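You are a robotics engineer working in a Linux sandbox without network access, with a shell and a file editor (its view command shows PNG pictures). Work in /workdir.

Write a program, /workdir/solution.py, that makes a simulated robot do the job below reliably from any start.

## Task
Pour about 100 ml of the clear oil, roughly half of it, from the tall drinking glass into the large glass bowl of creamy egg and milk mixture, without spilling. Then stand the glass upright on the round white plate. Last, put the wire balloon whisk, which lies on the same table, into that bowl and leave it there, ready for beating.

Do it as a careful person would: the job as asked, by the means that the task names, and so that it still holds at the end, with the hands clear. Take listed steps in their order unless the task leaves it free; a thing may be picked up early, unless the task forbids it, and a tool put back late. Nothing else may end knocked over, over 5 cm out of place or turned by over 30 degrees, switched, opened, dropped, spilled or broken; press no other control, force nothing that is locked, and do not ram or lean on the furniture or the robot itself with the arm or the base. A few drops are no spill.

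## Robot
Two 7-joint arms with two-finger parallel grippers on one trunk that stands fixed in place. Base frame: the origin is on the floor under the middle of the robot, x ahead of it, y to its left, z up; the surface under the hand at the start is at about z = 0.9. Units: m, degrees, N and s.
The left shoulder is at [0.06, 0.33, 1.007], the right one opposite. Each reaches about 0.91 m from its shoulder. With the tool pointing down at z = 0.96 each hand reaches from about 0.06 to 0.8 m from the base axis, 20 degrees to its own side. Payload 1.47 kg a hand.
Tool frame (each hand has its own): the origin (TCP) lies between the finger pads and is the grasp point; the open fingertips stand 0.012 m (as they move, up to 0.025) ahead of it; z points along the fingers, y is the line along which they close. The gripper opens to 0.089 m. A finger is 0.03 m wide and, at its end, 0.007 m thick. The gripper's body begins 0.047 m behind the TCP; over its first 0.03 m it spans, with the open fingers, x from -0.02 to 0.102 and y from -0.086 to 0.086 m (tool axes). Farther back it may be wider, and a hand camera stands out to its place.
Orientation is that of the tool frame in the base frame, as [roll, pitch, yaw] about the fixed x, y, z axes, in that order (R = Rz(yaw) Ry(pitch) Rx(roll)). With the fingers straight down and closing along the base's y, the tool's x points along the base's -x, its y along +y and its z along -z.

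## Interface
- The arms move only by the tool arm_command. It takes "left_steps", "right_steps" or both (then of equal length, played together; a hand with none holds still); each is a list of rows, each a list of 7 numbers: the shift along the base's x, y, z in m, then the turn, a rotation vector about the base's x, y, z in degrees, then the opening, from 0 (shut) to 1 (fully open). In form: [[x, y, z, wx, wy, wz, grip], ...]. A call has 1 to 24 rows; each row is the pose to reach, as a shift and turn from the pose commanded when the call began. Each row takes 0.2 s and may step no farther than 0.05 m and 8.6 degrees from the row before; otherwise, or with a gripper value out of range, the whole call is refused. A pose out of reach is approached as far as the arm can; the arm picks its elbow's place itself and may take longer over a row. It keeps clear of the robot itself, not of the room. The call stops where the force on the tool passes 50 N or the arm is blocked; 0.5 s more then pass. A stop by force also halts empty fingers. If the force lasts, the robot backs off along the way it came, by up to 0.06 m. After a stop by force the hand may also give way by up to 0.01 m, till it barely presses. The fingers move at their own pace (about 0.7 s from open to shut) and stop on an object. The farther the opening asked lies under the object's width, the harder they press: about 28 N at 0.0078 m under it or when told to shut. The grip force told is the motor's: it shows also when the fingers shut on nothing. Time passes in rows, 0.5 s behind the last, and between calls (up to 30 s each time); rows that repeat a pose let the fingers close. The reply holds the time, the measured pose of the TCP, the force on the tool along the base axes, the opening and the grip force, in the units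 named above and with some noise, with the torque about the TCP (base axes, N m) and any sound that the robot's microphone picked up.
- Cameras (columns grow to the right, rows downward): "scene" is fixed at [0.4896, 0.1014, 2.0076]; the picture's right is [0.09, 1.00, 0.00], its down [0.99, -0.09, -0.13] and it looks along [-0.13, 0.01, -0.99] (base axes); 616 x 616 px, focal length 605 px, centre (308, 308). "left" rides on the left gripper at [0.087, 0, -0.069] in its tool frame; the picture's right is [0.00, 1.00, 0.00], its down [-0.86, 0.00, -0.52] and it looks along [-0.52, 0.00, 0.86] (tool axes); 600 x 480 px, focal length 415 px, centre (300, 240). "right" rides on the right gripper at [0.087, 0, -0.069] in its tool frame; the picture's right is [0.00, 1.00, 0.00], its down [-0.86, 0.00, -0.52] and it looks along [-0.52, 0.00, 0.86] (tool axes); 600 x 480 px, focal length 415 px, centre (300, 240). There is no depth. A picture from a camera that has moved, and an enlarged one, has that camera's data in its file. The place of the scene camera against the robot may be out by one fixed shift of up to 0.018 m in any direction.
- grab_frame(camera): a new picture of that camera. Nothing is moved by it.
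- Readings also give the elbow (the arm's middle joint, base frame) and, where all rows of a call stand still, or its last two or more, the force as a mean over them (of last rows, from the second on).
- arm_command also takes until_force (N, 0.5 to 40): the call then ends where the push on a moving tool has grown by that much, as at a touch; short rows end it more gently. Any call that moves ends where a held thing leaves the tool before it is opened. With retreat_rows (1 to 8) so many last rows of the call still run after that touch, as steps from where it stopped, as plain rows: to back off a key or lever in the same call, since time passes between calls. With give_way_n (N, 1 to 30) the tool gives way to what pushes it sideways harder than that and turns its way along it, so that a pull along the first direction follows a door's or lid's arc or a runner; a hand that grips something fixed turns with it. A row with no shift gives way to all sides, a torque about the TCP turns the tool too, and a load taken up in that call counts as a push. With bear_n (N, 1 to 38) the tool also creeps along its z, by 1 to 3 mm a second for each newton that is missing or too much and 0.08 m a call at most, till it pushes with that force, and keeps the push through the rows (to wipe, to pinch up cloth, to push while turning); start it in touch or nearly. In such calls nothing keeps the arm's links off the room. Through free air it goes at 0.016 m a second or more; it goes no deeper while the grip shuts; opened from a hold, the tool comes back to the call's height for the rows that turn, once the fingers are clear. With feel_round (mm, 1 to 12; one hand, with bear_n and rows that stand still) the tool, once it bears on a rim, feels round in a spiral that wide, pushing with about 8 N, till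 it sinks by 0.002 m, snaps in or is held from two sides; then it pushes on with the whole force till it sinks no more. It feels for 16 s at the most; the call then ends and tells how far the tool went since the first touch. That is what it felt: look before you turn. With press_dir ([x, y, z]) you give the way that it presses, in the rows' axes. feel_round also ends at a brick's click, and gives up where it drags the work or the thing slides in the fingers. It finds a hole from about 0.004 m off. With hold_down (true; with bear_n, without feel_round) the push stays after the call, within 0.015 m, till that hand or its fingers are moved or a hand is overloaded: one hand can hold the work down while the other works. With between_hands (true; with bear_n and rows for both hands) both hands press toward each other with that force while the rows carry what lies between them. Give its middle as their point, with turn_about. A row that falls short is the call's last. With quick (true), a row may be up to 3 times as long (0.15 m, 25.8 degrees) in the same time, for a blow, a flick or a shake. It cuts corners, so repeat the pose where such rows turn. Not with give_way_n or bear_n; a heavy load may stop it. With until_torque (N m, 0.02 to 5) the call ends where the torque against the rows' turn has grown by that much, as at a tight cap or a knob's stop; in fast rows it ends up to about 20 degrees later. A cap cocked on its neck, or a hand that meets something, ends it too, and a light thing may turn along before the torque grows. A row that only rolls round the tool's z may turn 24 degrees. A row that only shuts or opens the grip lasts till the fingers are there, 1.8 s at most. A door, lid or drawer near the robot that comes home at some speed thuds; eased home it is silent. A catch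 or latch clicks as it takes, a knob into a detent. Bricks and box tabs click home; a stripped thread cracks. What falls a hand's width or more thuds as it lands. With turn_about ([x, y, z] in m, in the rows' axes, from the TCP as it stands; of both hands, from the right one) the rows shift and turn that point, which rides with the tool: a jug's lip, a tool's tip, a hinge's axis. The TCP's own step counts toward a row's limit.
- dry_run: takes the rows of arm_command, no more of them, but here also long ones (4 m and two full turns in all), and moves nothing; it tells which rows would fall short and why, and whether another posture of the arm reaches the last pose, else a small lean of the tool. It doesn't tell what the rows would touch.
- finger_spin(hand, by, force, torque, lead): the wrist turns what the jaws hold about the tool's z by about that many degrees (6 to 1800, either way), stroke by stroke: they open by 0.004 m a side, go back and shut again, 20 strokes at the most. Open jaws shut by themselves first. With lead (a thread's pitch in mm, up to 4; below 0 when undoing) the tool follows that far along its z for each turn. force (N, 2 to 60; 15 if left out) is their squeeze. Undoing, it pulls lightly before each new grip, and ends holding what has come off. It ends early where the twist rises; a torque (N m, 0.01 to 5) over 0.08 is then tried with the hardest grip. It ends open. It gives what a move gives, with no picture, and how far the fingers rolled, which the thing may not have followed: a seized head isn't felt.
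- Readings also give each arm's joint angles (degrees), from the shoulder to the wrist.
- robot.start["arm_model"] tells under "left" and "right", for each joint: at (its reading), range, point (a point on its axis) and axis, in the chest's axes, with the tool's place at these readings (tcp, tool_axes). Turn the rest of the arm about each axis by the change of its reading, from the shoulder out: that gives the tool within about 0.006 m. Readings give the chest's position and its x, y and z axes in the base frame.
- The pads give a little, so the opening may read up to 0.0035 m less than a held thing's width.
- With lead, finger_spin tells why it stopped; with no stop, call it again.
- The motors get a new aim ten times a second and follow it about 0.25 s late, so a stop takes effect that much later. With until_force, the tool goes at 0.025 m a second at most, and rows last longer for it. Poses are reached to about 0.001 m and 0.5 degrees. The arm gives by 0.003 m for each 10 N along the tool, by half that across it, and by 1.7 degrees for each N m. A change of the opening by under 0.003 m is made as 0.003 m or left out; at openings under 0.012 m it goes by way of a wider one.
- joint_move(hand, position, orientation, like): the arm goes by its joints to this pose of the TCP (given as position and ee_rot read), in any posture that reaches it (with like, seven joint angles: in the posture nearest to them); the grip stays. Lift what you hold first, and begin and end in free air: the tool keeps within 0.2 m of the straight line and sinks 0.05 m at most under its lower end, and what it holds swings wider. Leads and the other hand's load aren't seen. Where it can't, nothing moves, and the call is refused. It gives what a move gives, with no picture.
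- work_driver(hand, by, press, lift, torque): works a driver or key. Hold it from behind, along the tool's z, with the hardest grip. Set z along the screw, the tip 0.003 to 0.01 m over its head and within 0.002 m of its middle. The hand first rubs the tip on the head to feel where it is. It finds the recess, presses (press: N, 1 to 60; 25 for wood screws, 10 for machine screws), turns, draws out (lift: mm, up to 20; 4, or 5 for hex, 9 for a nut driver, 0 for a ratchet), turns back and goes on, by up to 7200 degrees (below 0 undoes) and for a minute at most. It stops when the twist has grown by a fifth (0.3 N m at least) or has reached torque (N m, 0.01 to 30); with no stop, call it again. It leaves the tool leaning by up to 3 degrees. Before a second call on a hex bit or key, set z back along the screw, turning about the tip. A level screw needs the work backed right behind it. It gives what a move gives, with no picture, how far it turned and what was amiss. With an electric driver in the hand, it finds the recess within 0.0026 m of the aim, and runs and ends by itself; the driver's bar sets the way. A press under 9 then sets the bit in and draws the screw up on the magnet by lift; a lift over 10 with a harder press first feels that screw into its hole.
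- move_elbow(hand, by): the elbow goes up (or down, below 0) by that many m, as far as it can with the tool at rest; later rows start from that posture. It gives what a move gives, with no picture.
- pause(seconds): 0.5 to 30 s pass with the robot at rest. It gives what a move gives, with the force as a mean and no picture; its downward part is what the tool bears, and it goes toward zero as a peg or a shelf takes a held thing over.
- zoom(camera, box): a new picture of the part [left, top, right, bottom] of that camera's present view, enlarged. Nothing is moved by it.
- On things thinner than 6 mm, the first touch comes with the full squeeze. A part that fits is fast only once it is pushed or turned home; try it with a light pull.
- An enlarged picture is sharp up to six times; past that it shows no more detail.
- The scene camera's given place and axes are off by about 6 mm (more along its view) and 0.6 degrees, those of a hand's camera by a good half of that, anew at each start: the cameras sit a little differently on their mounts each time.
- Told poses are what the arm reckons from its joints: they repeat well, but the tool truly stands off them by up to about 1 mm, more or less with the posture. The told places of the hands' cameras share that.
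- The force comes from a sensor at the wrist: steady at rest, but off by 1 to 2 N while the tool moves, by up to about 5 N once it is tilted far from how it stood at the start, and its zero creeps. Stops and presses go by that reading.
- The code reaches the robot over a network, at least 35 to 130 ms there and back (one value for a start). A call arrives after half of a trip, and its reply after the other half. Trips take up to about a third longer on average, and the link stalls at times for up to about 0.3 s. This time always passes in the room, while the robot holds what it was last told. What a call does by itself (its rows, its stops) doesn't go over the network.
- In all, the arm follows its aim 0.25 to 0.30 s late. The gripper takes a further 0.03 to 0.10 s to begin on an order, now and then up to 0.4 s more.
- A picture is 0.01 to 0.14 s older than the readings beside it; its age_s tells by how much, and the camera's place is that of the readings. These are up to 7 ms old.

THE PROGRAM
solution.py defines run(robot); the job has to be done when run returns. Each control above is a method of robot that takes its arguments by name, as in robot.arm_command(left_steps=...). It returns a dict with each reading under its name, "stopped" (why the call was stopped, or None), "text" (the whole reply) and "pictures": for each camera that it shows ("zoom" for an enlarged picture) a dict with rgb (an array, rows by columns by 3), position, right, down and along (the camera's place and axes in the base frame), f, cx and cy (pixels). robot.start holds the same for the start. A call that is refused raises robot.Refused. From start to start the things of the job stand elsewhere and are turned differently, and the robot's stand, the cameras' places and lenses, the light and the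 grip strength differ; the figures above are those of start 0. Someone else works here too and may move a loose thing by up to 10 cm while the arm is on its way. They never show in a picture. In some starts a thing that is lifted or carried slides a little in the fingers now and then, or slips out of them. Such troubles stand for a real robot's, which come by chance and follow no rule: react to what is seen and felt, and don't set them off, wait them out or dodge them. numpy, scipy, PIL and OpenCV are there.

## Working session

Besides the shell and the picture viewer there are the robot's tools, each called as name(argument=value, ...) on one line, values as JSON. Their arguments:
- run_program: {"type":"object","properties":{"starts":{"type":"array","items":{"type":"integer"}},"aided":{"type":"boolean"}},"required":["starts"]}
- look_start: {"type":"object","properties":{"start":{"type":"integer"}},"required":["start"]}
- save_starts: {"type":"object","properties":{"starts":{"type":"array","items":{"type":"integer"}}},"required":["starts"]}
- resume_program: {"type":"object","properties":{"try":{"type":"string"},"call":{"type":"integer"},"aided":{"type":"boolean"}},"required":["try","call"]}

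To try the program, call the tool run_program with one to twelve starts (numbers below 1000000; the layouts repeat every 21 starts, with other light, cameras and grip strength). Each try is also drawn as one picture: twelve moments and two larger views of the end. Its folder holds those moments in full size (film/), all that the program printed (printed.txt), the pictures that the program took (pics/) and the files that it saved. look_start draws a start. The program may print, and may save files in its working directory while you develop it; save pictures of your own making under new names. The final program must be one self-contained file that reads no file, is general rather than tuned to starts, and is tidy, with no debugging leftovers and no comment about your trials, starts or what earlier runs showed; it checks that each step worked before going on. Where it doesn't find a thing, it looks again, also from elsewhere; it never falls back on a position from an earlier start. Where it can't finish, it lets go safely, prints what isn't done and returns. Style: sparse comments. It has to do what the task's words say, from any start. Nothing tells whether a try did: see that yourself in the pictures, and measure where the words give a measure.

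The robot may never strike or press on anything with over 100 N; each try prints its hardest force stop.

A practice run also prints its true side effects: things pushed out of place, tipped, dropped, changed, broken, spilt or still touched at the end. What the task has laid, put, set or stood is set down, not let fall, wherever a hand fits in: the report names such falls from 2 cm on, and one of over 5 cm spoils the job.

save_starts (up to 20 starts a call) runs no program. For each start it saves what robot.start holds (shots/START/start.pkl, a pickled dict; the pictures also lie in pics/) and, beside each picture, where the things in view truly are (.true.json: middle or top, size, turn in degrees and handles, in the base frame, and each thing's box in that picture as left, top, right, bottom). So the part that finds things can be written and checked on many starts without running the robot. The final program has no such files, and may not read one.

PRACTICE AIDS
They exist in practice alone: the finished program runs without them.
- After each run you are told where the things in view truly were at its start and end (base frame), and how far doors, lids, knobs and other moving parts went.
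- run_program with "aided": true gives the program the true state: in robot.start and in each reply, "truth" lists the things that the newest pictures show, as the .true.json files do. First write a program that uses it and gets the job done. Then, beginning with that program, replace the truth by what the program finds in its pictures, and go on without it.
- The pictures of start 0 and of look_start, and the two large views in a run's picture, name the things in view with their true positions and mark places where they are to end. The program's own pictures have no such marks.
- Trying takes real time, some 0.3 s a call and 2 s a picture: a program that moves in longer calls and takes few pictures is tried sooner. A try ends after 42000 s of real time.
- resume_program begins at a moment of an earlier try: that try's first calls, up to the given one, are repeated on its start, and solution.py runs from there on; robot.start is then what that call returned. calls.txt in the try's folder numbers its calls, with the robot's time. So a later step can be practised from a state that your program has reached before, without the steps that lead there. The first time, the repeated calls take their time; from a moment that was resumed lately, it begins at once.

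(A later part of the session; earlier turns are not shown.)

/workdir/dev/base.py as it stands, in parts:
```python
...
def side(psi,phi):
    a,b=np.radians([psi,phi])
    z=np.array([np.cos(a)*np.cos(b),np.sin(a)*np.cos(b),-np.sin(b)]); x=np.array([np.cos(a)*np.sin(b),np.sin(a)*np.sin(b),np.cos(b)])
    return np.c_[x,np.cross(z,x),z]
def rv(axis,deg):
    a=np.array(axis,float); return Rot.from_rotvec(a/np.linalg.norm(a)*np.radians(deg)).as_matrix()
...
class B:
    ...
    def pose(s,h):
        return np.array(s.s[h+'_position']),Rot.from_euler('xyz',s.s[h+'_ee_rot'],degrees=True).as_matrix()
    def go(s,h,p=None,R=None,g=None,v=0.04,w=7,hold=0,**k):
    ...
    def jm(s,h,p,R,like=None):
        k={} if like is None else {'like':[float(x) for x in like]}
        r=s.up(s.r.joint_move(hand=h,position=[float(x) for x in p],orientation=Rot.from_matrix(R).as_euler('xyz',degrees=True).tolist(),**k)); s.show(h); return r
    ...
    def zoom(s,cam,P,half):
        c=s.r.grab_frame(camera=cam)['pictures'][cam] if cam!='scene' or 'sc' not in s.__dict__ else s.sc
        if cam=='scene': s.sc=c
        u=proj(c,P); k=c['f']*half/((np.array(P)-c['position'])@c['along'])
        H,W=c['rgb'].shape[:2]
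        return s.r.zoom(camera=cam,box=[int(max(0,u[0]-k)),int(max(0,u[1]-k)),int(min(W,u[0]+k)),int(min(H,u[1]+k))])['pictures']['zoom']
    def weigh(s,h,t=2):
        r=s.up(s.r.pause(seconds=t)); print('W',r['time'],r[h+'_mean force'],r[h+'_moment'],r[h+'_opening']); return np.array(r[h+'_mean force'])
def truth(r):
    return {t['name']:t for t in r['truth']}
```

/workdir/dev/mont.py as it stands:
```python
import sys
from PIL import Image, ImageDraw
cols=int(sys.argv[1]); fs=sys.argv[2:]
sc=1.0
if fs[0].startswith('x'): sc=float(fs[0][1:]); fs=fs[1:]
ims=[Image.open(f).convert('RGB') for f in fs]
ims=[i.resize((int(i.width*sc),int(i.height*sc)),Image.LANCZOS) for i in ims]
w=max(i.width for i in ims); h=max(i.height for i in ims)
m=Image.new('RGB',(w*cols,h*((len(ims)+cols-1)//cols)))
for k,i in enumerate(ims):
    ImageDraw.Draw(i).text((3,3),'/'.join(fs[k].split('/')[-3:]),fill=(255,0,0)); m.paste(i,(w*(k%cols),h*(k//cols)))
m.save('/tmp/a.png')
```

```bash
cd /workdir && cat > dev/e4.py <<'EOF'
def down(psi,pitch):
    return rv([0,0,1],psi+1e-6)@rv([0,1,0],-pitch+1e-6)@np.diag([-1.,1,-1])
def run(robot):
    b=B(robot); T=truth(robot.start)
    W=np.array(T['balloon whisk']['centre']); Bw=np.array(T['large glass mixing bowl']['centre'])
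    b.jm('right',Bw+[-0.05,-0.22,0.08],side(80,5),like=[-4,-11,6,148,104,59,-136])
    b.go('left',[W[0]-0.02,W[1],1.12],down(0,0),hold=1)
    robot.grab_frame(camera='left'); b.zoom('left',W,0.16)
    g=np.array([W[0]-0.1405+0.04,W[1],0.93]); R=down(0,15)
    b.go('left',g+[0,0,0.08],R,hold=1,g=0.7)
    robot.grab_frame(camera='left')
    b.go('left',g+[0,0,0.02],R,v=0.02)
    print(b.go('left',g,R,v=0.005,until_force=4)['stopped'])
    robot.grab_frame(camera='left'); b.weigh('left')
    b.go('left',g=0); b.weigh('left')
    robot.grab_frame(camera='left')
    b.go('left',g+[0,0,0.16],R,v=0.02,hold=1); b.weigh('left')
    robot.grab_frame(camera='left')
    ax=R.T@[np.cos(np.radians(5)),0,np.sin(np.radians(5))]
    ball=R.T@(W+np.array([0.10,0,0.009])-g)
    R2=down(0,15-5-30)
    c=np.array([Bw[0]+0.015,Bw[1],1.06])
    b.go('left',c-R2@ball,R2,v=0.03,w=4,hold=1); b.weigh('left')
    robot.grab_frame(camera='left'); robot.grab_frame(camera='right')
    c[2]=0.97; b.go('left',c-R2@ball,R2,v=0.01,hold=1); b.weigh('left')
    robot.grab_frame(camera='right')
    c[2]=0.92; b.go('left',c-R2@ball,R2,v=0.002,until_force=2); b.weigh('left')
    p,Rr=b.pose('left'); print('ball',p+Rr@ball-Bw*[1,1,0])
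    robot.grab_frame(camera='left'); print(truth(robot.grab_frame(camera='right'))['balloon whisk'])
    b.go('left',g=0.5); b.weigh('left')
    print(truth(robot.grab_frame(camera='right'))['balloon whisk'])
    b.go('left',p-Rr[:,2]*0.08,v=0.015); b.weigh('left')
    robot.grab_frame(camera='left'); print(truth(robot.grab_frame(camera='right'))['balloon whisk'])
    b.weigh('left',10); print(truth(robot.grab_frame(camera='right'))['balloon whisk'])
EOF
cat dev/base.py dev/e4.py > solution.py
```

```text
(no output)
```

run_program(starts=[0], aided=true)

```text
start 0: the program ran to its end; ended at 59 s after 37 calls; force stops 0; side effects: none; picture: runs/007_start0/film.png
truly, at the start (base frame, m): drinking glass middle [0.55, -0.07, 0.954], turned -90.0 degrees; large glass mixing bowl middle [0.6, 0.15, 0.952], turned -90.0 degrees; side plate middle [0.43, -0.21, 0.91], turned -90.0 degrees; balloon whisk middle [0.451, 0.43, 0.922], turned 0.0 degrees
truly, at the end (base frame, m): drinking glass middle [0.55, -0.07, 0.954], turned -90.0 degrees; large glass mixing bowl middle [0.6, 0.15, 0.952], turned -90.0 degrees; side plate middle [0.43, -0.21, 0.91], turned -90.0 degrees; balloon whisk middle [0.562, 0.148, 0.99], turned -1.0 degrees; glass flour bowl middle [0.69, -0.315, 0.945], turned -70.0 degrees
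0.0, 0.01] 0.0621 0.1
10.6 left [0.3508, 0.4309, 0.9297] [-179.9, 14.9, -179.9] [35.3, -68.2, -51.9, 158.9, -52.6, 67.9, -159.8] [0.0, -0.2, 0.4] [0.03, 0.01, 0.01] 0.0621 0.1
None
W 13.3 [-0.01, -0.07, 0.35] [0.01, 0.01, 0.0] 0.0621
14.5 left [0.3505, 0.4304, 0.9297] [179.6, 15.0, 179.8] [35.3, -68.2, -51.6, 159.1, -52.8, 67.9, -159.8] [0.1, 0.0, 0.3] [0.02, 0.05, -0.01] 0.0209 28.0
W 17.1 [-0.15, -0.09, 0.46] [0.03, 0.09, 0.01] 0.0209
19.8 left [0.3502, 0.4299, 1.0902] [-180.0, 15.0, 179.9] [41.8, -63.8, -34.4, 135.6, -35.7, 87.4, -162.5] [0.0, -0.1, -0.6] [0.02, 0.03, 0.0] 0.0209 27.7
W 22.4 [-0.04, -0.08, -0.61] [0.02, 0.05, 0.0] 0.0209
25.5 left [0.4502, 0.1497, 1.1741] [-179.8, -19.9, 180.0] [53.8, 16.8, -45.4, 64.0, 17.6, 122.9, -165.2] [-0.1, 0.1, -1.1] [-0.02, 0.05, 0.01] 0.0209 27.2
W 28.1 [-0.05, -0.04, -1.1] [0.02, 0.05, -0.01] 0.0209
31.0 left [0.4504, 0.1505, 1.0846] [179.7, -20.0, -179.9] [63.1, 10.1, -47.8, 87.2, 12.6, 105.3, -164.2] [-0.1, 0.1, -1.0] [-0.01, 0.04, 0.01] 0.0209 27.6
W 33.6 [-0.01, 0.08, -1.08] [-0.01, 0.04, 0.01] 0.0209
STOP stopped in row 17 (left hand): the force on the tool changed by as much as was asked; the commanded pose now lies on the row's line, as far along as the tool got
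37.6 left [0.4515, 0.15, 1.0556] [-179.8, -20.0, 180.0] [63.0, 9.4, -46.8, 92.7, 12.4, 100.2, -164.5] [0.2, 0.1, 0.0] [0.0, -0.03, 0.01] 0.0209 28.5
W 40.2 [0.77, 0.34, 0.29] [0.0, -0.06, 0.02] 0.0209
ball [0.0155 0.     0.9414]
{'name': 'balloon whisk', 'centre': [0.529, 0.15, 0.992], 'size': [0.281, 0.066, 0.063], 'yaw': 0.0, 'tilt': 30, 'foot_top_z': [0.895, 1.089]}
41.4 left [0.4504, 0.1499, 1.0553] [-179.8, -20.0, 180.0] [63.1, 9.1, -46.8, 93.0, 12.2, 100.1, -164.3] [0.0, -0.1, -0.4] [0.01, 0.03, 0.0] 0.0447 0.1
W 44.0 [0.02, 0.06, -0.38] [0.0, 0.04, 0.0] 0.0447
{'name': 'balloon whisk', 'centre': [0.562, 0.148, 0.99], 'size': [0.281, 0.066, 0.063], 'yaw': -1.0, 'tilt': 20, 'foot_top_z': [0.913, 1.068]}
45.9 left [0.4784, 0.1505, 1.1309] [-179.8, -19.9, 180.0] [52.6, 19.9, -45.7, 68.2, 18.4, 116.9, -168.2] [-0.2, 0.2, -0.5] [-0.02, 0.0, 0.01] 0.0447 0.0
W 48.4 [-0.1, 0.11, -0.46] [0.0, 0.01, 0.0] 0.0447
{'name': 'balloon whisk', 'centre': [0.562, 0.148, 0.99], 'size': [0.281, 0.066, 0.063], 'yaw': -1.0, 'tilt': 20, 'foot_top_z': [0.913, 1.068]}
W 59.2 [-0.15, 0.08, -0.47] [-0.01, 0.01, 0.0] 0.0447
{'name': 'balloon whisk', 'centre': [0.562, 0.148, 0.99], 'size': [0.281, 0.066, 0.063], 'yaw': -1.0, 'tilt': 20, 'foot_top_z': [0.913, 1.068]}
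```

```bash
cd /workdir/runs/007_start0/pics; ls *.png | paste -s; L=($(ls *_left.png)); R=($(ls *_right.png)); python3 /workdir/dev/mont.py 3 ${L[1]} ${L[3]} ${L[4]} ${L[6]} ${L[7]} ${L[9]} ${R[3]} ${R[4]} ${R[5]}
```

```text
000_left.png	000_right.png	000_scene.png	004_left.png	005_left.png	006_zoom.png	008_left.png	011_left.png	017_left.png	021_left.png	025_left.png	026_right.png	030_right.png	034_left.png	035_right.png	038_right.png	042_left.png	043_right.png	046_right.png
```

View /tmp/a.png

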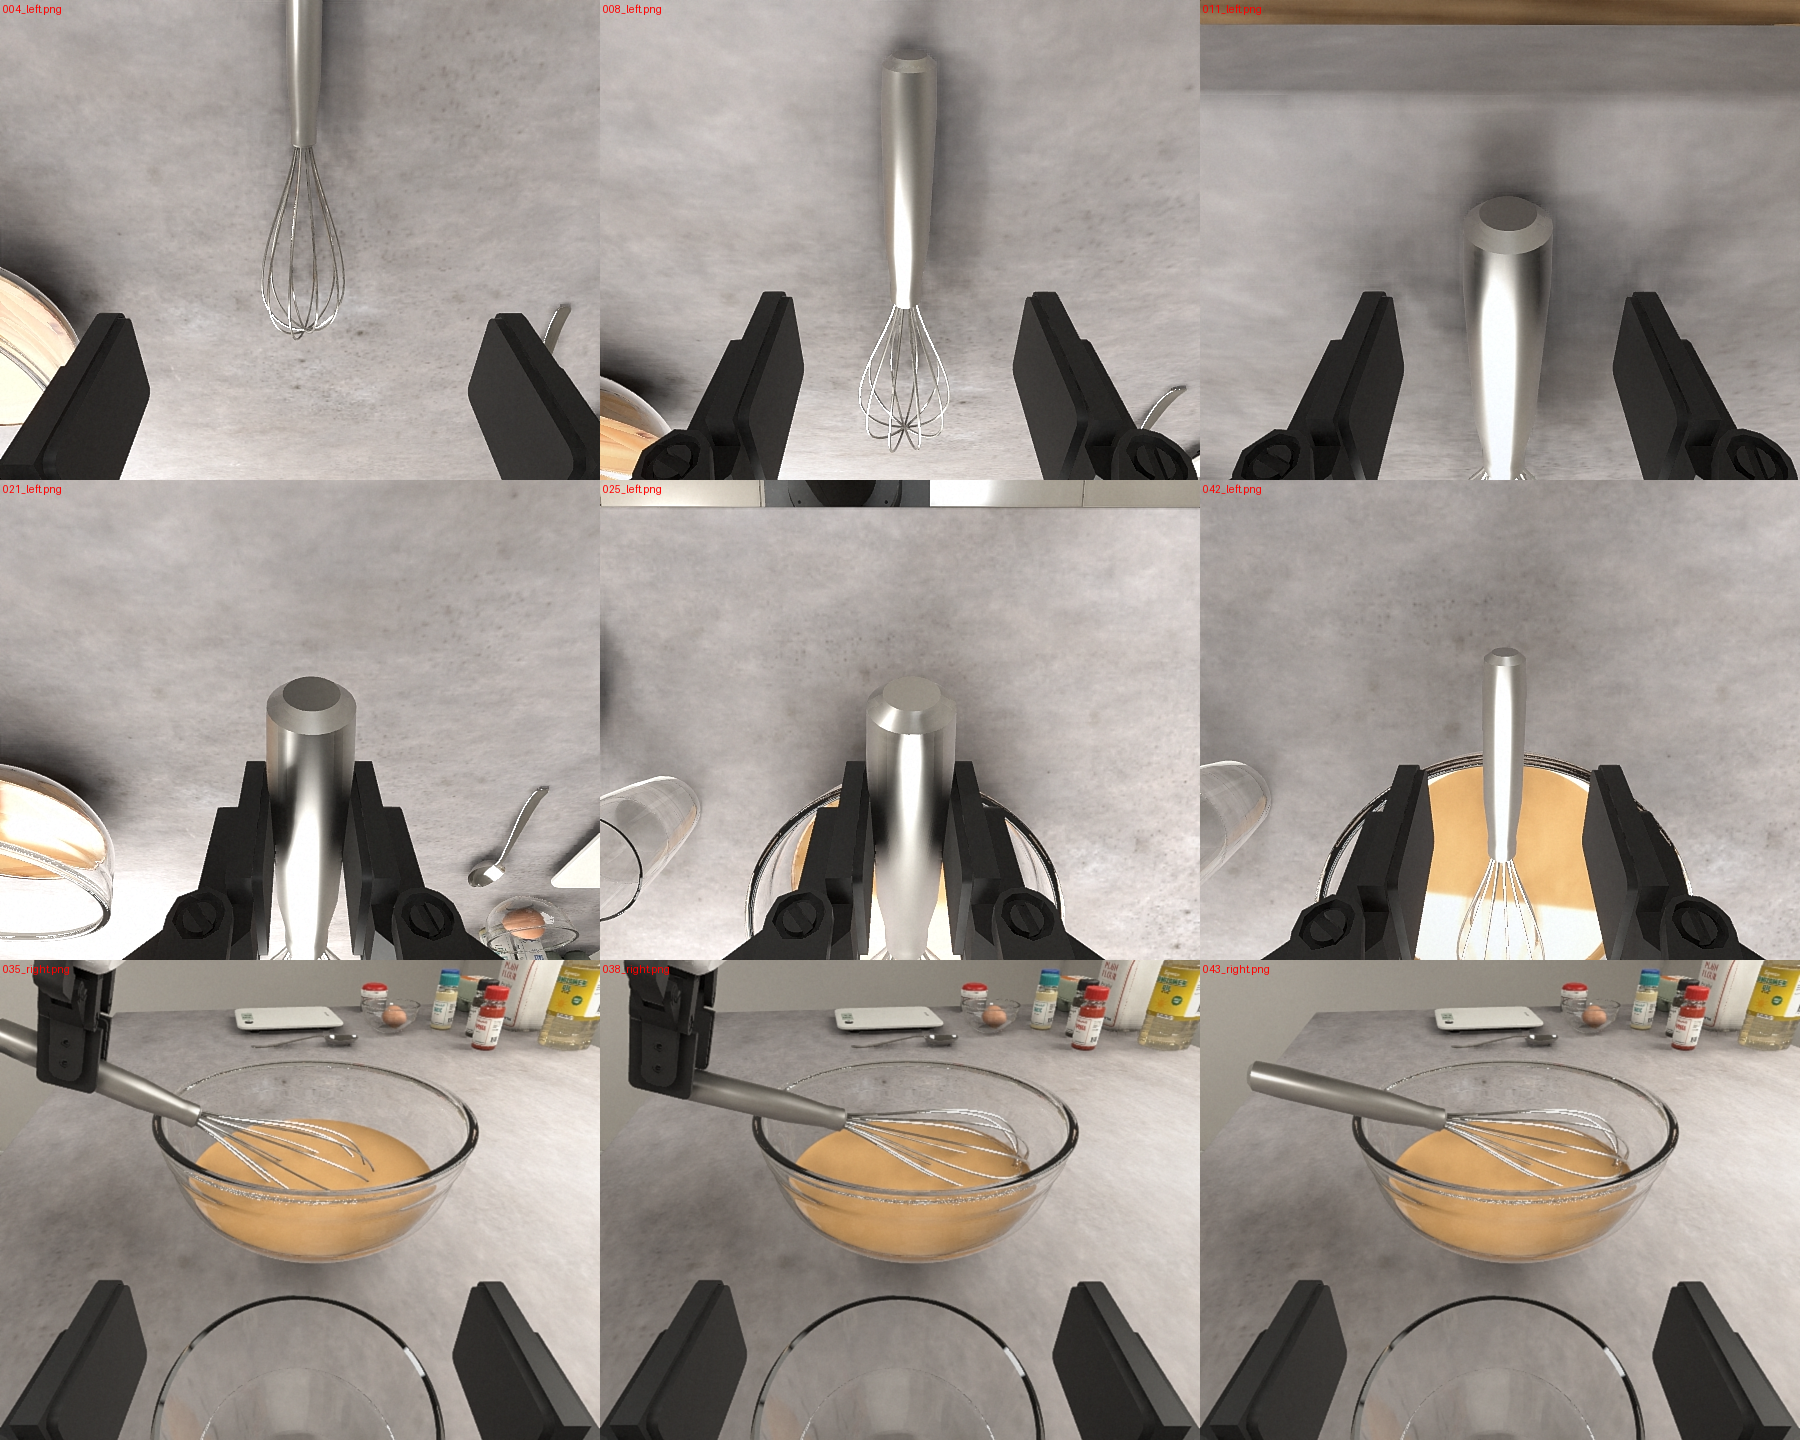

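```bash
cd /workdir/runs/005_start0/pics; python3 - <<'EOF'
import cv2, numpy as np
def enh(f):
    a=cv2.imread(f); g=cv2.cvtColor(a,cv2.COLOR_BGR2GRAY).astype(np.float32)
    d=cv2.GaussianBlur(g,(0,0),0.7)-cv2.GaussianBlur(g,(0,0),3)
    return np.hstack([a,cv2.cvtColor(np.clip(128+d*12,0,255).astype(np.uint8),cv2.COLOR_GRAY2BGR)])
cv2.imwrite('/tmp/a.png',np.vstack([enh(f) for f in ('023_right.png','127_right.png','042_right.png')]))
EOF
cd /workdir; python3 - <<'EOF'
import pickle,numpy as np,cv2
from scipy.spatial.transform import Rotation as Rot
for i in range(0,40,3):
    s=pickle.load(open(f'shots/{i}/start.pkl','rb'))
    for h in ('left','right'):
        c=s['pictures'][h]; g=cv2.cvtColor(c['rgb'],cv2.COLOR_RGB2GRAY)
        R=Rot.from_euler('xyz',s[h+'_ee_rot'],degrees=True).as_matrix()
        m=cv2.morphologyEx((cv2.GaussianBlur(g,(0,0),1)<75).astype(np.uint8),cv2.MORPH_OPEN,np.ones((9,9)))
        n,l=cv2.connectedComponents(m); o=[]
        for u in (70,530):
            ys,xs=np.nonzero(l==l[450,u]); o.append((ys.min(),xs.max() if u<300 else xs.min()))
        print(i,h,c['f'],(R.T@(c['position']-s[h+'_position'])).round(4),np.array(o).ravel(),g[430:470,60:100].mean().round(),np.median(g))
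EOF
```

```text
0 left 414.8 [ 0.0866  0.0005 -0.0696] [314 148 314 469] 39.0 147.0
0 right 414.8 [ 0.0861 -0.0008 -0.0691] [319 162 322 454] 38.0 142.0
3 left 414.8 [ 0.0863 -0.0004 -0.069 ] [314 120 313 452] 53.0 165.0
3 right 414.8 [ 0.0872  0.0007 -0.0687] [318 150 319 453] 41.0 155.0
6 left 414.8 [ 0.0866 -0.0004 -0.0694] [328 154 325 467] 33.0 151.0
6 right 414.8 [ 0.0879  0.0003 -0.0686] [338 121 338 452] 37.0 137.0
9 left 414.8 [ 0.0872 -0.0005 -0.0685] [302 151 302 453] 40.0 153.0
9 right 414.8 [ 0.0876  0.0001 -0.0692] [310 177 317 448] 41.0 140.0
12 left 414.8 [ 0.0868  0.0006 -0.0693] [322 147 320 469] 48.0 168.0
12 right 414.8 [ 0.0859 -0.0003 -0.0689] [325 129 322 448] 40.0 141.0
15 left 414.8 [ 0.0865 -0.0005 -0.0693] [324 158 324 469] 39.0 145.0
15 right 414.8 [ 0.0877  0.0005 -0.0695] [318 144 315 461] 45.0 152.0
18 left 414.8 [ 0.0865  0.0006 -0.0693] [328 137 329 451] 37.0 129.0
18 right 414.8 [ 0.0867 -0.0008 -0.0691] [322 154 325 442] 47.0 163.0
21 left 414.8 [ 0.0866 -0.0006 -0.0693] [325 140 324 461] 45.0 144.0
21 right 414.8 [ 0.0874  0.001  -0.0687] [319 141 319 463] 39.0 134.0
24 left 414.8 [ 0.0865  0.0007 -0.0691] [323 146 324 469] 36.0 119.0
24 right 414.8 [ 0.0865 -0.0008 -0.0689] [317 155 313 460] 45.0 167.0
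27 left 414.8 [ 0.0864  0.0002 -0.0693] [325 135 325 450] 39.0 137.0
27 right 414.8 [ 0.0869 -0.0009 -0.069 ] [323 140 322 457] 33.0 121.0
30 left 414.8 [ 0.0871  0.0001 -0.0694] [306 149 307 447] 30.0 118.0
30 right 414.8 [ 0.0857 -0.     -0.0689] [324 143 326 454] 39.0 137.0
33 left 414.8 [ 0.0868 -0.0006 -0.0691] [306 140 305 445] 28.0 121.0
33 right 414.8 [ 0.0868  0.0012 -0.069 ] [299 153 329 459] 30.0 124.0
36 left 414.8 [ 0.087  -0.0007 -0.0692] [338 147 339 458] 47.0 155.0
36 right 414.8 [ 0.0879  0.001  -0.0681] [299 142 295 448] 42.0 153.0
39 left 414.8 [ 0.0866 -0.0005 -0.0693] [310 142 311 455] 49.0 167.0
39 right 414.8 [ 0.0871  0.0011 -0.0689] [309 159 309 441] 37.0 129.0
```

View /tmp/a.png

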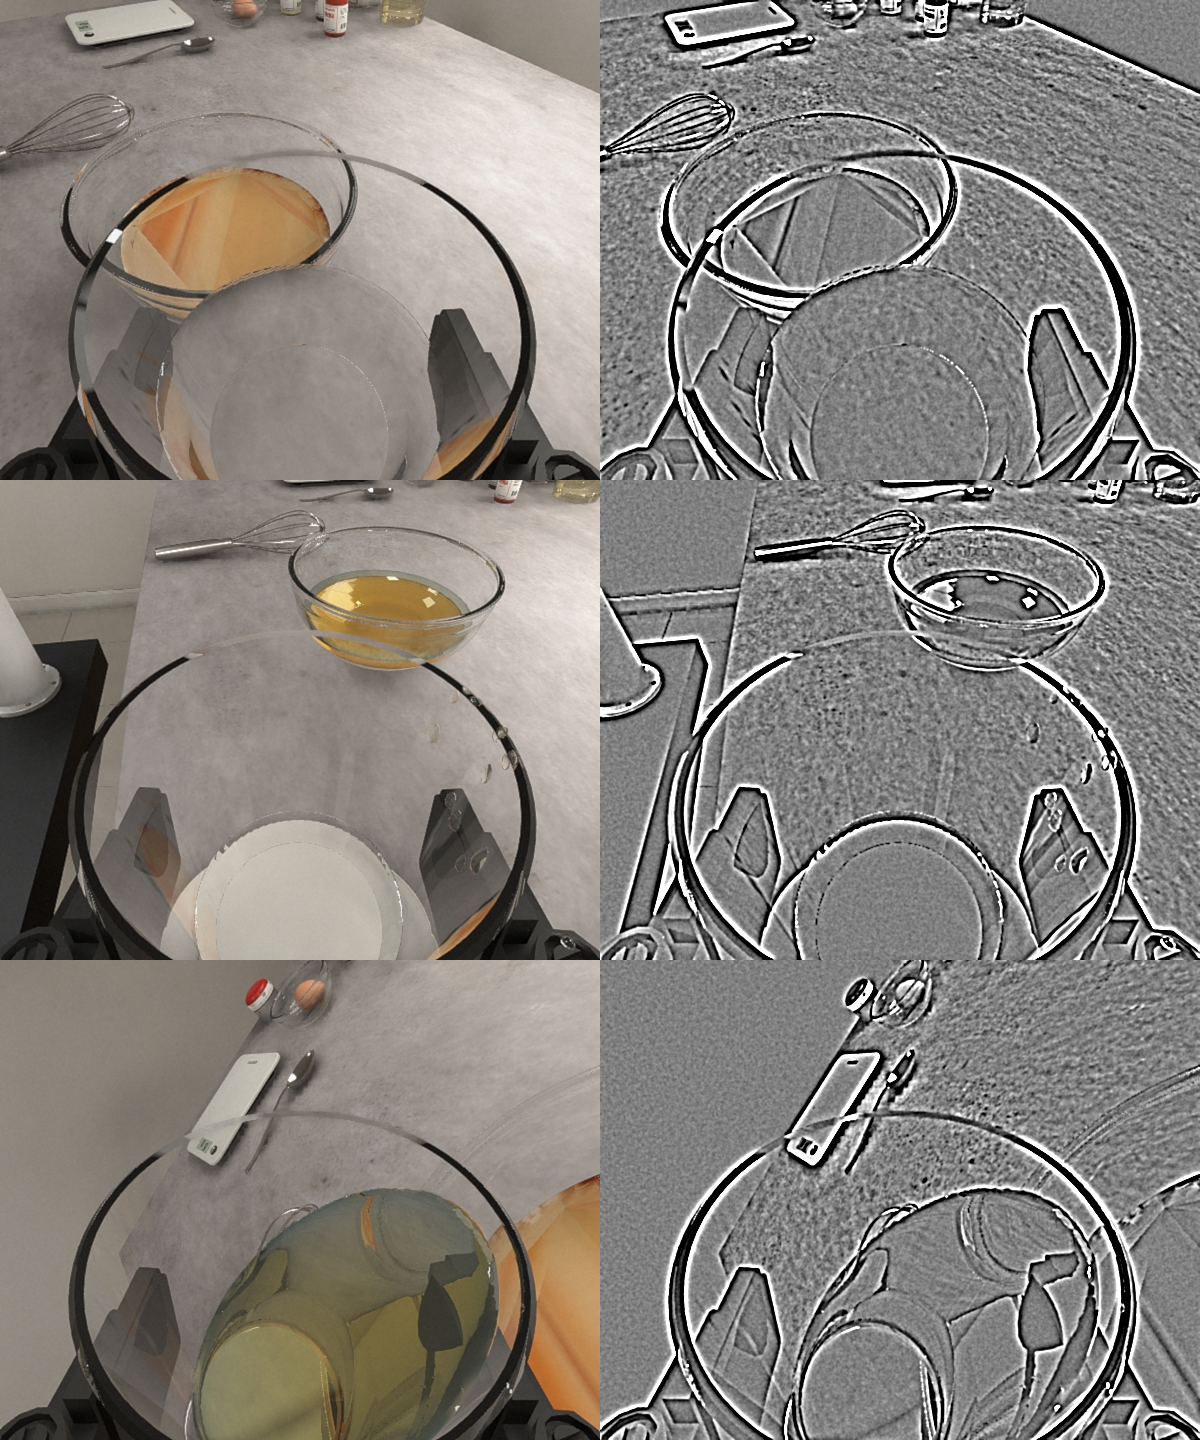

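```bash
cd /workdir; python3 - <<'EOF'
import pickle,numpy as np,cv2
from scipy.optimize import least_squares
np.set_printoptions(precision=4,suppress=True,linewidth=160)
s=pickle.load(open('shots/0/start.pkl','rb'))
from scipy.spatial.transform import Rotation as Rot
A=[];Pp=[]
for i in range(40):
    s=pickle.load(open(f'shots/{i}/start.pkl','rb'))
    for h in ('left','right'):
        c=s['pictures'][h]; R=Rot.from_euler('xyz',s[h+'_ee_rot'],degrees=True).as_matrix()
        A.append(R.T@np.c_[c['right'],c['down'],c['along']]); Pp.append(R.T@(c['position']-s[h+'_position']))
print(np.mean(A,0),np.mean(Pp,0),np.std(Pp,0))
a=cv2.imread('runs/005_start0/pics/008_right.png')
b=np.hstack([a[300:480,0:170],a[300:480,430:600]]).astype(np.float32)
b=np.clip(255*(b/255)**0.6,0,255).astype(np.uint8)
cv2.imwrite('/tmp/a.png',cv2.resize(b,None,fx=4,fy=4,interpolation=cv2.INTER_CUBIC))
EOF
```

```text
[[ 0.0001 -0.8559 -0.5172]
 [ 1.      0.0001 -0.    ]
 [ 0.     -0.5172  0.8559]] [ 0.0868  0.     -0.0691] [0.0006 0.0006 0.0003]
```

View /tmp/a.png

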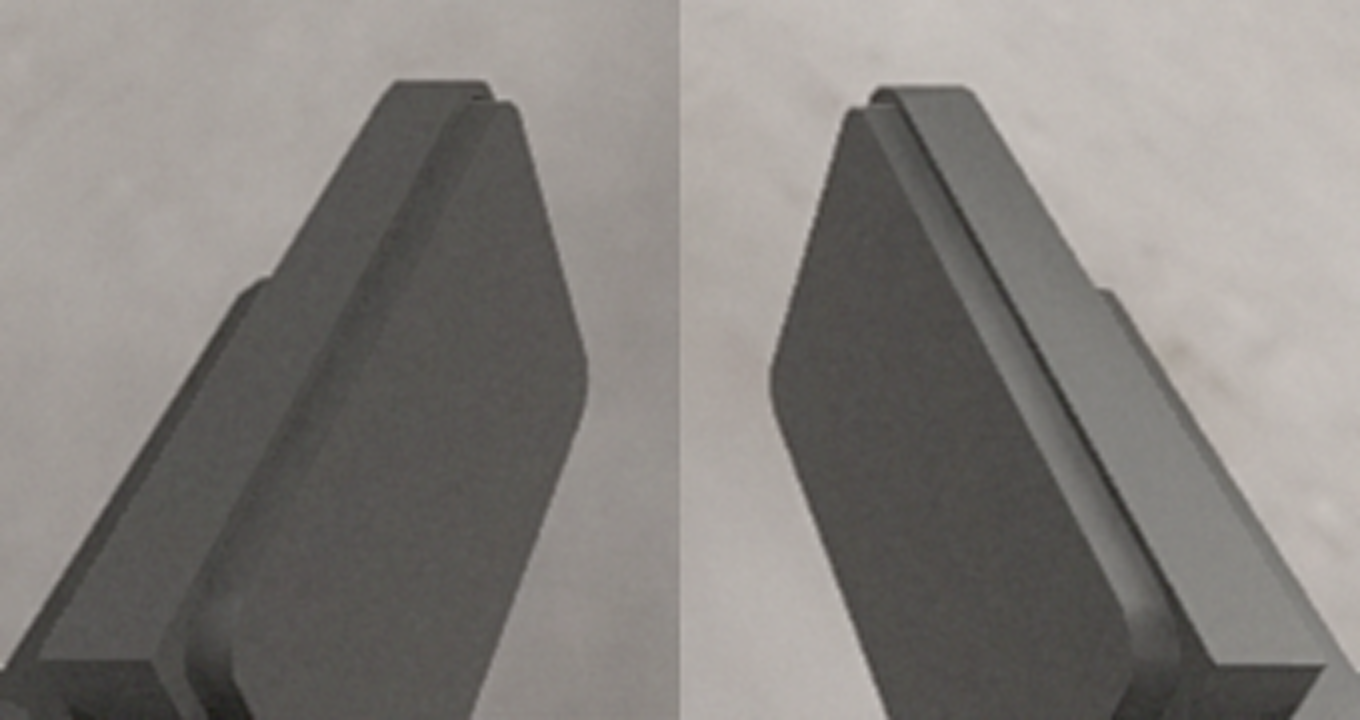

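```bash
cd /workdir && cat > dev/p1_head.py <<'EOF'
"""Pour 100 ml of oil into the egg bowl, stand the glass on the plate, leave the whisk in the bowl."""
import cv2
import numpy as np
from scipy.optimize import least_squares
from scipy.spatial.transform import Rotation

UP = np.array([0.0, 0.0, 1.0])
TABLE = 0.9
JAW = 0.0887
OTHER = {"left": "right", "right": "left"}

# Radius and height of each round thing's rim.
RIMS = {"glass": (0.040, 0.108), "bowl": (0.111, 0.101), "plate": (0.099, 0.019)}
GLASS_HEIGHT = 0.108


def unit(v):
    v = np.asarray(v, float)
    return v / np.maximum(np.linalg.norm(v, axis=-1, keepdims=True), 1e-12)


def turn(axis, degrees):
    return Rotation.from_rotvec(unit(axis) * np.radians(degrees)).as_matrix()


def heading(degrees):
    return np.array([np.cos(np.radians(degrees)), np.sin(np.radians(degrees)), 0.0])


def bearing(v):
    return np.degrees(np.arctan2(v[1], v[0]))


def spot(xy, height=0.0):
    return np.array([xy[0], xy[1], TABLE + height])


def circle(centre, axis, radius, count=120):
    a = unit(np.cross(axis, [0.0, 1.0, 0.1]))
    t = np.linspace(0, 2 * np.pi, count, endpoint=False)[:, None]
    return centre + radius * (a * np.cos(t) + np.cross(axis, a) * np.sin(t))

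EOF
cat > dev/p2_vision.py <<'EOF'

# ---------------------------------------------------------------- seeing

class View:
    def __init__(self, picture, shift=0.0):
        self.rgb = np.asarray(picture["rgb"], np.float32)
        self.grey = self.rgb.mean(axis=2)
        self.place = np.asarray(picture["position"], float) + shift
        self.axes = np.column_stack([picture["right"], picture["down"], picture["along"]])
        self.f = picture["f"]
        self.middle = np.array([picture["cx"], picture["cy"]]) - 0.5

    def project(self, points):
        p = (points - self.place) @ self.axes
        return self.middle + self.f * p[..., :2] / np.maximum(p[..., 2:], 1e-3)

    def inside(self, pixels, margin=2):
        size = np.array(self.grey.shape[::-1])
        return ((pixels >= margin) & (pixels < size - 1 - margin)).all(axis=-1)

    def pixel_size(self, point):
        return np.linalg.norm(point - self.place) / self.f


def sample(image, pixels):
    pixels = np.clip(pixels, -9999, 9999).astype(np.float32)
    return cv2.remap(image, pixels[..., 0], pixels[..., 1], cv2.INTER_LINEAR, borderMode=cv2.BORDER_REPLICATE)


def blur(image, sigma):
    return cv2.GaussianBlur(image, (0, 0), sigma)


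def correlate(image, kernel):
    return cv2.filter2D(image, -1, kernel.astype(np.float32), borderType=cv2.BORDER_CONSTANT)


class TopView:
    """A picture redrawn as seen from above on one level; rows run along x, columns along y."""

    def __init__(self, view, centre, half, finest):
        self.step = max(finest, 0.7 * view.pixel_size(centre))
        ticks = np.arange(-int(half / self.step), int(half / self.step) + 1) * self.step
        self.xy = np.stack(np.meshgrid(ticks + centre[0], ticks + centre[1], indexing="ij"), axis=-1)
        pixels = view.project(np.dstack([self.xy, np.full(self.xy.shape[:2], centre[2])]))
        self.valid = view.inside(pixels, 4).astype(np.float32)
        self.rgb = sample(blur(view.rgb, max(0.6, 0.6 * self.step / view.pixel_size(centre))), pixels)
        self.grey = self.rgb.mean(axis=2)
        gx, gy = cv2.Scharr(self.grey, -1, 0, 1) / 32, cv2.Scharr(self.grey, -1, 1, 0) / 32
        size = np.hypot(gx, gy)
        grain = max(0.5, np.median(size[self.valid > 0])) if self.valid.any() else 1.0
        damp = self.valid / np.sqrt(size ** 2 + (3 * grain) ** 2)
        self.gx, self.gy = gx * damp, gy * damp
        # Edge directions with the angle doubled, so that light and dark lines count alike.
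        self.even, self.odd = self.gx ** 2 - self.gy ** 2, 2 * self.gx * self.gy

    def offsets(self, reach):
        ticks = np.arange(-int(reach / self.step) - 1, int(reach / self.step) + 2) * self.step
        return np.meshgrid(ticks, ticks, indexing="ij")

    def mean(self, image, weight):
        return correlate(image * self.valid, weight) / np.maximum(correlate(self.valid, weight), 1e-3)

    def edges(self, weight, normal):
        """How well the edges under weight lie across the angles normal; what is out of view counts less."""
        weight = weight / weight.sum()
        score = correlate(self.even, weight * np.cos(2 * normal)) + correlate(self.odd, weight * np.sin(2 * normal))
        return score / np.sqrt(np.maximum(correlate(self.valid, weight), 0.4))

    def ring(self, radius, width):
        x, y = self.offsets(radius + 3 * width + 3 * self.step)
        return self.edges(np.exp(-0.5 * ((np.hypot(x, y) - radius) / max(width, self.step)) ** 2), np.arctan2(y, x))

    def between(self, image, inner, outer):
        r = np.hypot(*self.offsets(outer))
        return self.mean(image, ((r >= inner) & (r <= outer)).astype(float))

    def chroma(self):
        return (self.rgb[..., 0] - self.rgb[..., 2]) / (self.rgb[..., 0] + self.rgb[..., 2] + 20)

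    def peaks(self, score, count, apart):
        score, found = score.copy(), []
        for _ in range(count):
            at = np.unravel_index(score.argmax(), score.shape)
            found.append((float(score[at]), self.xy[at]))
            score[np.linalg.norm(self.xy - self.xy[at], axis=-1) < apart] = -1
        return found


def ramp(value, low, high):
    return np.clip((value - low) / (high - low), 0, 1)


def find_round(view, name, around, reach, count=1):
    """The best places of a round thing within reach of a point, as (score, xy)."""
    radius, height = RIMS[name]
    top = TopView(view, spot(around, height), reach + radius + 0.02, 0.0007 if name == "glass" else 0.0015)
    if name == "glass":
        score = top.ring(radius, 0.001)
    elif name == "bowl":
        score = top.ring(radius, 0.002)
        score *= 0.3 + 0.7 * ramp(top.between(top.chroma(), 0, radius), 0.06, 0.11)
    else:
        score = top.ring(radius, 0.0015)
        inner, outer = top.between(top.grey, 0.8 * radius, 0.95 * radius), top.between(top.grey, 1.04 * radius, 1.12 * radius)
        score *= ramp(inner / (outer + 1), 1.05, 1.25)
    score[np.linalg.norm(top.xy - around[:2], axis=-1) > reach] = -1
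    return top.peaks(score, count, radius)


def snap(view, model, start, spread, reaches, respond):
    """Fit a model's outline to the edges. model(x) gives pairs of points, one to each side of the outline."""
    image = blur(view.grey, 0.8)
    x = np.array(start, float)
    for reach in reaches:
        a, b = (view.project(p) for p in model(x))
        middle, normal, half = (a + b) / 2, unit(b - a), np.linalg.norm(b - a, axis=1, keepdims=True) / 2
        steps = np.arange(-reach, reach + 0.1, 0.5)

        def slope(offset):
            at = middle[:, None] + normal[:, None] * (steps + offset)[..., None]
            return sample(image, at + normal[:, None] / 2) - sample(image, at - normal[:, None] / 2)

        strength = respond(slope, half)
        target = middle + normal * steps[strength.argmax(axis=1), None]
        shown = view.inside(middle)
        used = shown & (strength.max(axis=1) > 2.5)

        def misses(x):
            a, b = (view.project(p) for p in model(x))
            return (((a + b) / 2 - target) * normal).sum(axis=1)[used]

        x = least_squares(lambda x: np.r_[misses(x), (x - start) / spread], x, x_scale=spread,
                          loss="cauchy", f_scale=max(1.0, reach / 6)).x
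    return x, (np.abs(misses(x)) < 1.5).sum() / max(shown.sum(), len(shown) / 3)


def finger_outline():
    """Pairs of points just inside and outside the straight edges of the open fingers, in the tool frame."""
    edges = [((0.016, 0.0475, 0.0115), (0.016, 0.0505, 0.0115), (0, 0, 1)),
             ((0.011, 0.0444, 0.0110), (-0.010, 0.0444, 0.0110), (0, 0, 1)),
             ((-0.015, 0.0444, 0.006), (-0.015, 0.0444, -0.010), (0, -1, 0)),
             ((0.016, 0.0515, 0.009), (0.016, 0.0515, -0.001), (0, 1, 0))]
    points = np.vstack([np.linspace(a, b, 12) for a, b, _ in edges])
    out = np.repeat([n for _, _, n in edges], 12, axis=0)
    return tuple(np.vstack([p, p * [1, -1, 1]]) for p in (points - 1e-4 * out, points + 1e-4 * out))


def camera_offset(view, tcp, axes):
    """How far a hand's camera sits off its told place (tool frame), judged by the open fingers."""
    outline = finger_outline()

    def model(x):
        return [tcp + (p - x[:3]) @ axes.T for p in (q @ turn(UP, x[3]).T for q in outline)]

    x, share = snap(view, model, np.zeros(4), np.array([0.003, 0.003, 0.003, 0.3]), (30, 12, 5, 3),
                    lambda slope, half: slope(0))
    return x[:3], share
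EOF
cat > /tmp/t.py <<'EOF'
exec(open('dev/p1_head.py').read()+open('dev/p2_vision.py').read())
import pickle,json,time
np.set_printoptions(precision=4,suppress=True,linewidth=160)
N={'glass':'drinking glass','bowl':'large glass mixing bowl','plate':'side plate'}
X=[]
for i in range(40):
    s=pickle.load(open(f'shots/{i}/start.pkl','rb'))
    T={t['name']:t for t in json.load(open(f'shots/{i}/pics/000_scene.true.json'))['things']}
    v=View(s['pictures']['scene']); t=time.time(); o=f'{i:2d}'
    for n in N:
        f=find_round(v,n,np.array([0.6,0]),0.7,2)
        o+=f' | {n} {f[0][0]:.2f} {((f[0][1]-T[N[n]]["centre"][:2])*1000).round()} 2nd {f[1][0]:.2f}'
    for h in ('left','right'):
        R=Rotation.from_euler('xyz',s[h+'_ee_rot'],degrees=True).as_matrix()
        x,sh=camera_offset(View(s['pictures'][h]),np.array(s[h+'_position']),R); X.append(np.r_[x,sh])
        o+=f' {(x*1000).round(1)} {sh:.2f}'
    print(o,round(time.time()-t,1))
X=np.array(X); print(np.median(X,0),X.mean(0),X.std(0))
EOF
python3 /tmp/t.py
```

```text
 0 | glass 0.79 [3. 7.] 2nd 0.36 | bowl 0.89 [0. 5.] 2nd 0.14 | plate 0.88 [7. 6.] 2nd 0.84 [-3.7 -2.8  3.2] 0.65 [1.7 0.8 0.7] 0.74 1.9
 1 | glass 0.77 [ -9. -11.] 2nd 0.35 | bowl 0.90 [-5. -6.] 2nd 0.13 | plate 0.74 [-13. -10.] 2nd 0.58 [ 1.3 -1.  -7.3] 0.70 [ 0.4  7.1 -3.7] 0.62 1.8
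 2 | glass 0.78 [  4. -25.] 2nd 0.42 | bowl 0.89 [  4. -27.] 2nd 0.15 | plate 0.90 [  2. -27.] 2nd 0.71 [-0.5  2.1  6.1] 0.62 [ 1.9 -2.5 -1.1] 0.66 1.6
 3 | glass 0.76 [ 6. -6.] 2nd 0.44 | bowl 0.86 [  7. -10.] 2nd 0.13 | plate 0.93 [ 8. -5.] 2nd 0.89 [-1.7  2.1  2. ] 0.47 [ 1.5 -1.5 -3. ] 0.85 1.6
 4 | glass 0.70 [10. -1.] 2nd 0.51 | bowl 0.89 [ 9. -3.] 2nd 0.14 | plate 0.94 [ 8. -2.] 2nd 0.69 [ 2.8 -3.   0.6] 0.62 [-1.4 -4.4  5.4] 0.47 1.6
 5 | glass 0.80 [-3. -5.] 2nd 0.41 | bowl 0.90 [-4. -7.] 2nd 0.12 | plate 0.91 [-2. -5.] 2nd 0.55 [-6.1 -1.3  9.4] 0.71 [ 5.1 -0.8 -3. ] 0.50 1.7
 6 | glass 0.76 [5. 4.] 2nd 0.52 | bowl 0.88 [6. 1.] 2nd 0.19 | plate 0.84 [2. 1.] 2nd 0.77 [ 1.9 -2.6  2.9] 0.63 [-1.3  3.5  8.2] 0.67 1.7
 7 | glass 0.76 [ -6. -12.] 2nd 0.43 | bowl 0.91 [ -5. -14.] 2nd 0.16 | plate 0.94 [ -7. -11.] 2nd 0.62 [-0.8  1.3 -2.5] 0.62 [ 3.1 -1.8  0.4] 0.82 1.8
 8 | glass 0.71 [-12.   1.] 2nd 0.44 | bowl 0.88 [-12.   1.] 2nd 0.38 | plate 0.67 [ 262. -148.] 2nd 0.64 [-3.2 -2.   4.7] 0.72 [ 4.1  1.1 -1.3] 0.64 1.6
 9 | glass 0.67 [22. -1.] 2nd 0.45 | bowl 0.87 [21. -2.] 2nd 0.38 | plate 0.74 [ 304. -150.] 2nd 0.69 [-4.5 -0.1 -6.5] 0.54 [ 1.8 -0.4 -4.5] 0.65 1.6
10 | glass 0.79 [18.  8.] 2nd 0.37 | bowl 0.91 [17.  6.] 2nd 0.12 | plate 0.94 [19.  7.] 2nd 0.69 [-1.7  2.8 -0.2] 0.80 [-0.9  0.8  2.2] 0.88 1.7
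11 | glass 0.75 [21. -5.] 2nd 0.45 | bowl 0.86 [20. -6.] 2nd 0.13 | plate 0.92 [23. -0.] 2nd 0.73 [-1.2 -0.3  2.2] 0.80 [ 0.3 -1.5 -2.4] 0.75 1.2
12 | glass 0.79 [-6. -1.] 2nd 0.40 | bowl 0.90 [-7. -2.] 2nd 0.15 | plate 0.91 [-7. -2.] 2nd 0.67 [-3.  -3.   4.7] 1.00 [-0.7  3.5  2.9] 0.65 1.9
13 | glass 0.71 [11. 21.] 2nd 0.39 | bowl 0.87 [ 9. 17.] 2nd 0.27 | plate 0.69 [ 287. -117.] 2nd 0.64 [-1.3 -1.4 -0.9] 0.93 [ 1.4  2.5 -3.5] 0.60 1.6
14 | glass 0.76 [29. -5.] 2nd 0.39 | bowl 0.86 [26. -1.] 2nd 0.10 | plate 0.78 [27. -8.] 2nd 0.35 [-1.9 -2.5  3. ] 1.00 [ 0.5 -0.2 -3.5] 0.64 1.9
15 | glass 0.75 [16.  1.] 2nd 0.40 | bowl 0.89 [17. -2.] 2nd 0.16 | plate 0.93 [15.  2.] 2nd 0.58 [ 2.1 -3.5  1.5] 0.62 [-2.  -1.   2.6] 0.62 1.7
16 | glass 0.80 [-7.  2.] 2nd 0.39 | bowl 0.85 [-10.   8.] 2nd 0.12 | plate 0.86 [-7.  3.] 2nd 0.55 [ 2.5  1.8 -3.7] 0.81 [ 0.9 -1.5 -1.2] 1.00 1.7
17 | glass 0.77 [ 4. -6.] 2nd 0.38 | bowl 0.86 [ 4. -9.] 2nd 0.11 | plate 0.88 [ 6. -6.] 2nd 0.47 [ 1.5  5.4 -2.9] 1.00 [ 5.3 -5.8 -0.5] 0.93 1.8
18 | glass 0.69 [5. 8.] 2nd 0.38 | bowl 0.86 [ 6. 11.] 2nd 0.11 | plate 0.85 [4. 7.] 2nd 0.59 [1.5 1.1 3.5] 0.65 [ 3.2  4.6 -5.6] 0.58 1.6
19 | glass 0.73 [-19.   9.] 2nd 0.42 | bowl 0.85 [-17.   3.] 2nd 0.11 | plate 0.88 [ 230. -119.] 2nd 0.88 [1.9 1.  5.9] 0.66 [5.2 0.6 0.5] 0.72 1.7
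20 | glass 0.70 [-0.  9.] 2nd 0.39 | bowl 0.86 [1. 6.] 2nd 0.17 | plate 0.94 [-4. 12.] 2nd 0.80 [ 2.5 -1.5 -0.5] 0.88 [ 2.7  1.6 -3.1] 0.88 1.6
21 | glass 0.82 [-0. -6.] 2nd 0.36 | bowl 0.88 [-1. -9.] 2nd 0.11 | plate 0.88 [ 1. -6.] 2nd 0.48 [-1.7  0.6  4.9] 0.96 [-3.2 -1.3  3.2] 0.68 1.8
22 | glass 0.78 [ 1. -6.] 2nd 0.44 | bowl 0.90 [-1. -2.] 2nd 0.12 | plate 0.87 [-1. -7.] 2nd 0.54 [ 0.4 -0.6  0. ] 0.60 [-1.7  3.4  4.9] 0.61 1.6
23 | glass 0.77 [-11.  18.] 2nd 0.39 | bowl 0.87 [-13.  21.] 2nd 0.11 | plate 0.84 [-14.  18.] 2nd 0.51 [ 2.2 -1.3 -6.2] 0.78 [ 2.   1.9 -4.9] 0.67 1.7
24 | glass 0.79 [-2.  8.] 2nd 0.40 | bowl 0.90 [-5.  7.] 2nd 0.13 | plate 0.91 [-2.  6.] 2nd 0.66 [-1.3 -3.   5.5] 0.66 [ 0.6 -1.3 -1.6] 0.85 1.7
25 | glass 0.78 [ 9. -6.] 2nd 0.43 | bowl 0.90 [ 9. -7.] 2nd 0.12 | plate 0.86 [  8. -11.] 2nd 0.52 [-1.6 -2.7  3.9] 0.62 [-3.4 -2.6  0.6] 0.69 1.8
26 | glass 0.80 [22. 14.] 2nd 0.33 | bowl 0.90 [22. 12.] 2nd 0.11 | plate 0.90 [22. 13.] 2nd 0.75 [ 8.  -0.1  1.1] 0.46 [ 0.  -0.   0.6] 0.66 1.8
27 | glass 0.68 [-1.  2.] 2nd 0.44 | bowl 0.86 [-3. -2.] 2nd 0.12 | plate 0.93 [-2.  1.] 2nd 0.80 [0.3 1.8 3. ] 0.76 [-1.4  1.3  3.4] 0.72 1.6
28 | glass 0.73 [-14.  11.] 2nd 0.57 | bowl 0.90 [-14.   7.] 2nd 0.25 | plate 0.96 [-17.  12.] 2nd 0.91 [-3.  -3.6  1.3] 0.76 [ 2.9 -1.3  3.6] 0.59 1.5
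29 | glass 0.77 [11.  1.] 2nd 0.37 | bowl 0.82 [10.  4.] 2nd 0.13 | plate 0.87 [10.  1.] 2nd 0.66 [0.3 1.7 5.4] 0.62 [-4.4 -1.1  5.9] 0.70 1.7
30 | glass 0.68 [-21.   5.] 2nd 0.48 | bowl 0.85 [-22.   3.] 2nd 0.10 | plate 0.86 [ 252. -146.] 2nd 0.74 [ 0.9  0.  -5.6] 0.83 [ 2.3  0.9 -0. ] 0.57 1.7
31 | glass 0.80 [ 1. -8.] 2nd 0.35 | bowl 0.90 [ 2. -7.] 2nd 0.13 | plate 0.57 [-2. -9.] 2nd 0.47 [-0.1  0.8  1.9] 0.76 [-0.5 -1.  -0.2] 0.61 1.7
32 | glass 0.74 [ 13. -18.] 2nd 0.38 | bowl 0.91 [ 15. -19.] 2nd 0.13 | plate 0.91 [ 11. -21.] 2nd 0.49 [0.3 1.  1.1] 1.00 [ 2.2  1.9 -6.8] 0.67 1.7
33 | glass 0.80 [14.  0.] 2nd 0.41 | bowl 0.88 [12. -5.] 2nd 0.12 | plate 0.92 [17.  2.] 2nd 0.52 [-1.1  2.7 -1.5] 0.73 [ 3.3 -2.6 -0. ] 0.78 1.6
34 | glass 0.67 [-23.  15.] 2nd 0.51 | bowl 0.85 [-25.  11.] 2nd 0.15 | plate 0.80 [ 252. -138.] 2nd 0.76 [ 4.6  0.6 -6.4] 0.91 [ 3.2 -1.7  2.9] 0.46 1.7
35 | glass 0.80 [6. 3.] 2nd 0.40 | bowl 0.88 [4. 4.] 2nd 0.12 | plate 0.85 [5. 1.] 2nd 0.55 [-2.1  0.8  5.9] 0.54 [-6.4 -0.6  5.1] 0.65 1.8
36 | glass 0.71 [ 15. -16.] 2nd 0.37 | bowl 0.88 [ 14. -21.] 2nd 0.22 | plate 0.92 [ 15. -20.] 2nd 0.73 [ 5.3 -0.1  3.2] 0.58 [-2.9  0.5 -3.7] 0.62 1.6
37 | glass 0.77 [-16.  -4.] 2nd 0.37 | bowl 0.91 [-15.   0.] 2nd 0.15 | plate 0.83 [-19.  -3.] 2nd 0.59 [-1.   2.8  5.1] 0.58 [ 0.8  1.9 -0.6] 0.62 1.7
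38 | glass 0.78 [ 19. -12.] 2nd 0.43 | bowl 0.88 [ 20. -13.] 2nd 0.11 | plate 0.86 [ 15. -14.] 2nd 0.53 [-1.8 -0.7 -2. ] 0.88 [ 0.8 -1.8 -3.7] 0.80 1.8
39 | glass 0.80 [-10.  -3.] 2nd 0.40 | bowl 0.90 [-7. -5.] 2nd 0.15 | plate 0.92 [-13.  -5.] 2nd 0.60 [-2.6  0.5 -0.4] 0.74 [-2.7  3.6 -0.8] 0.81 1.7
[ 0.0003 -0.0001  0.0005  0.6686] [ 0.0002 -0.      0.0005  0.7103] [0.0027 0.0023 0.0038 0.1353]
```

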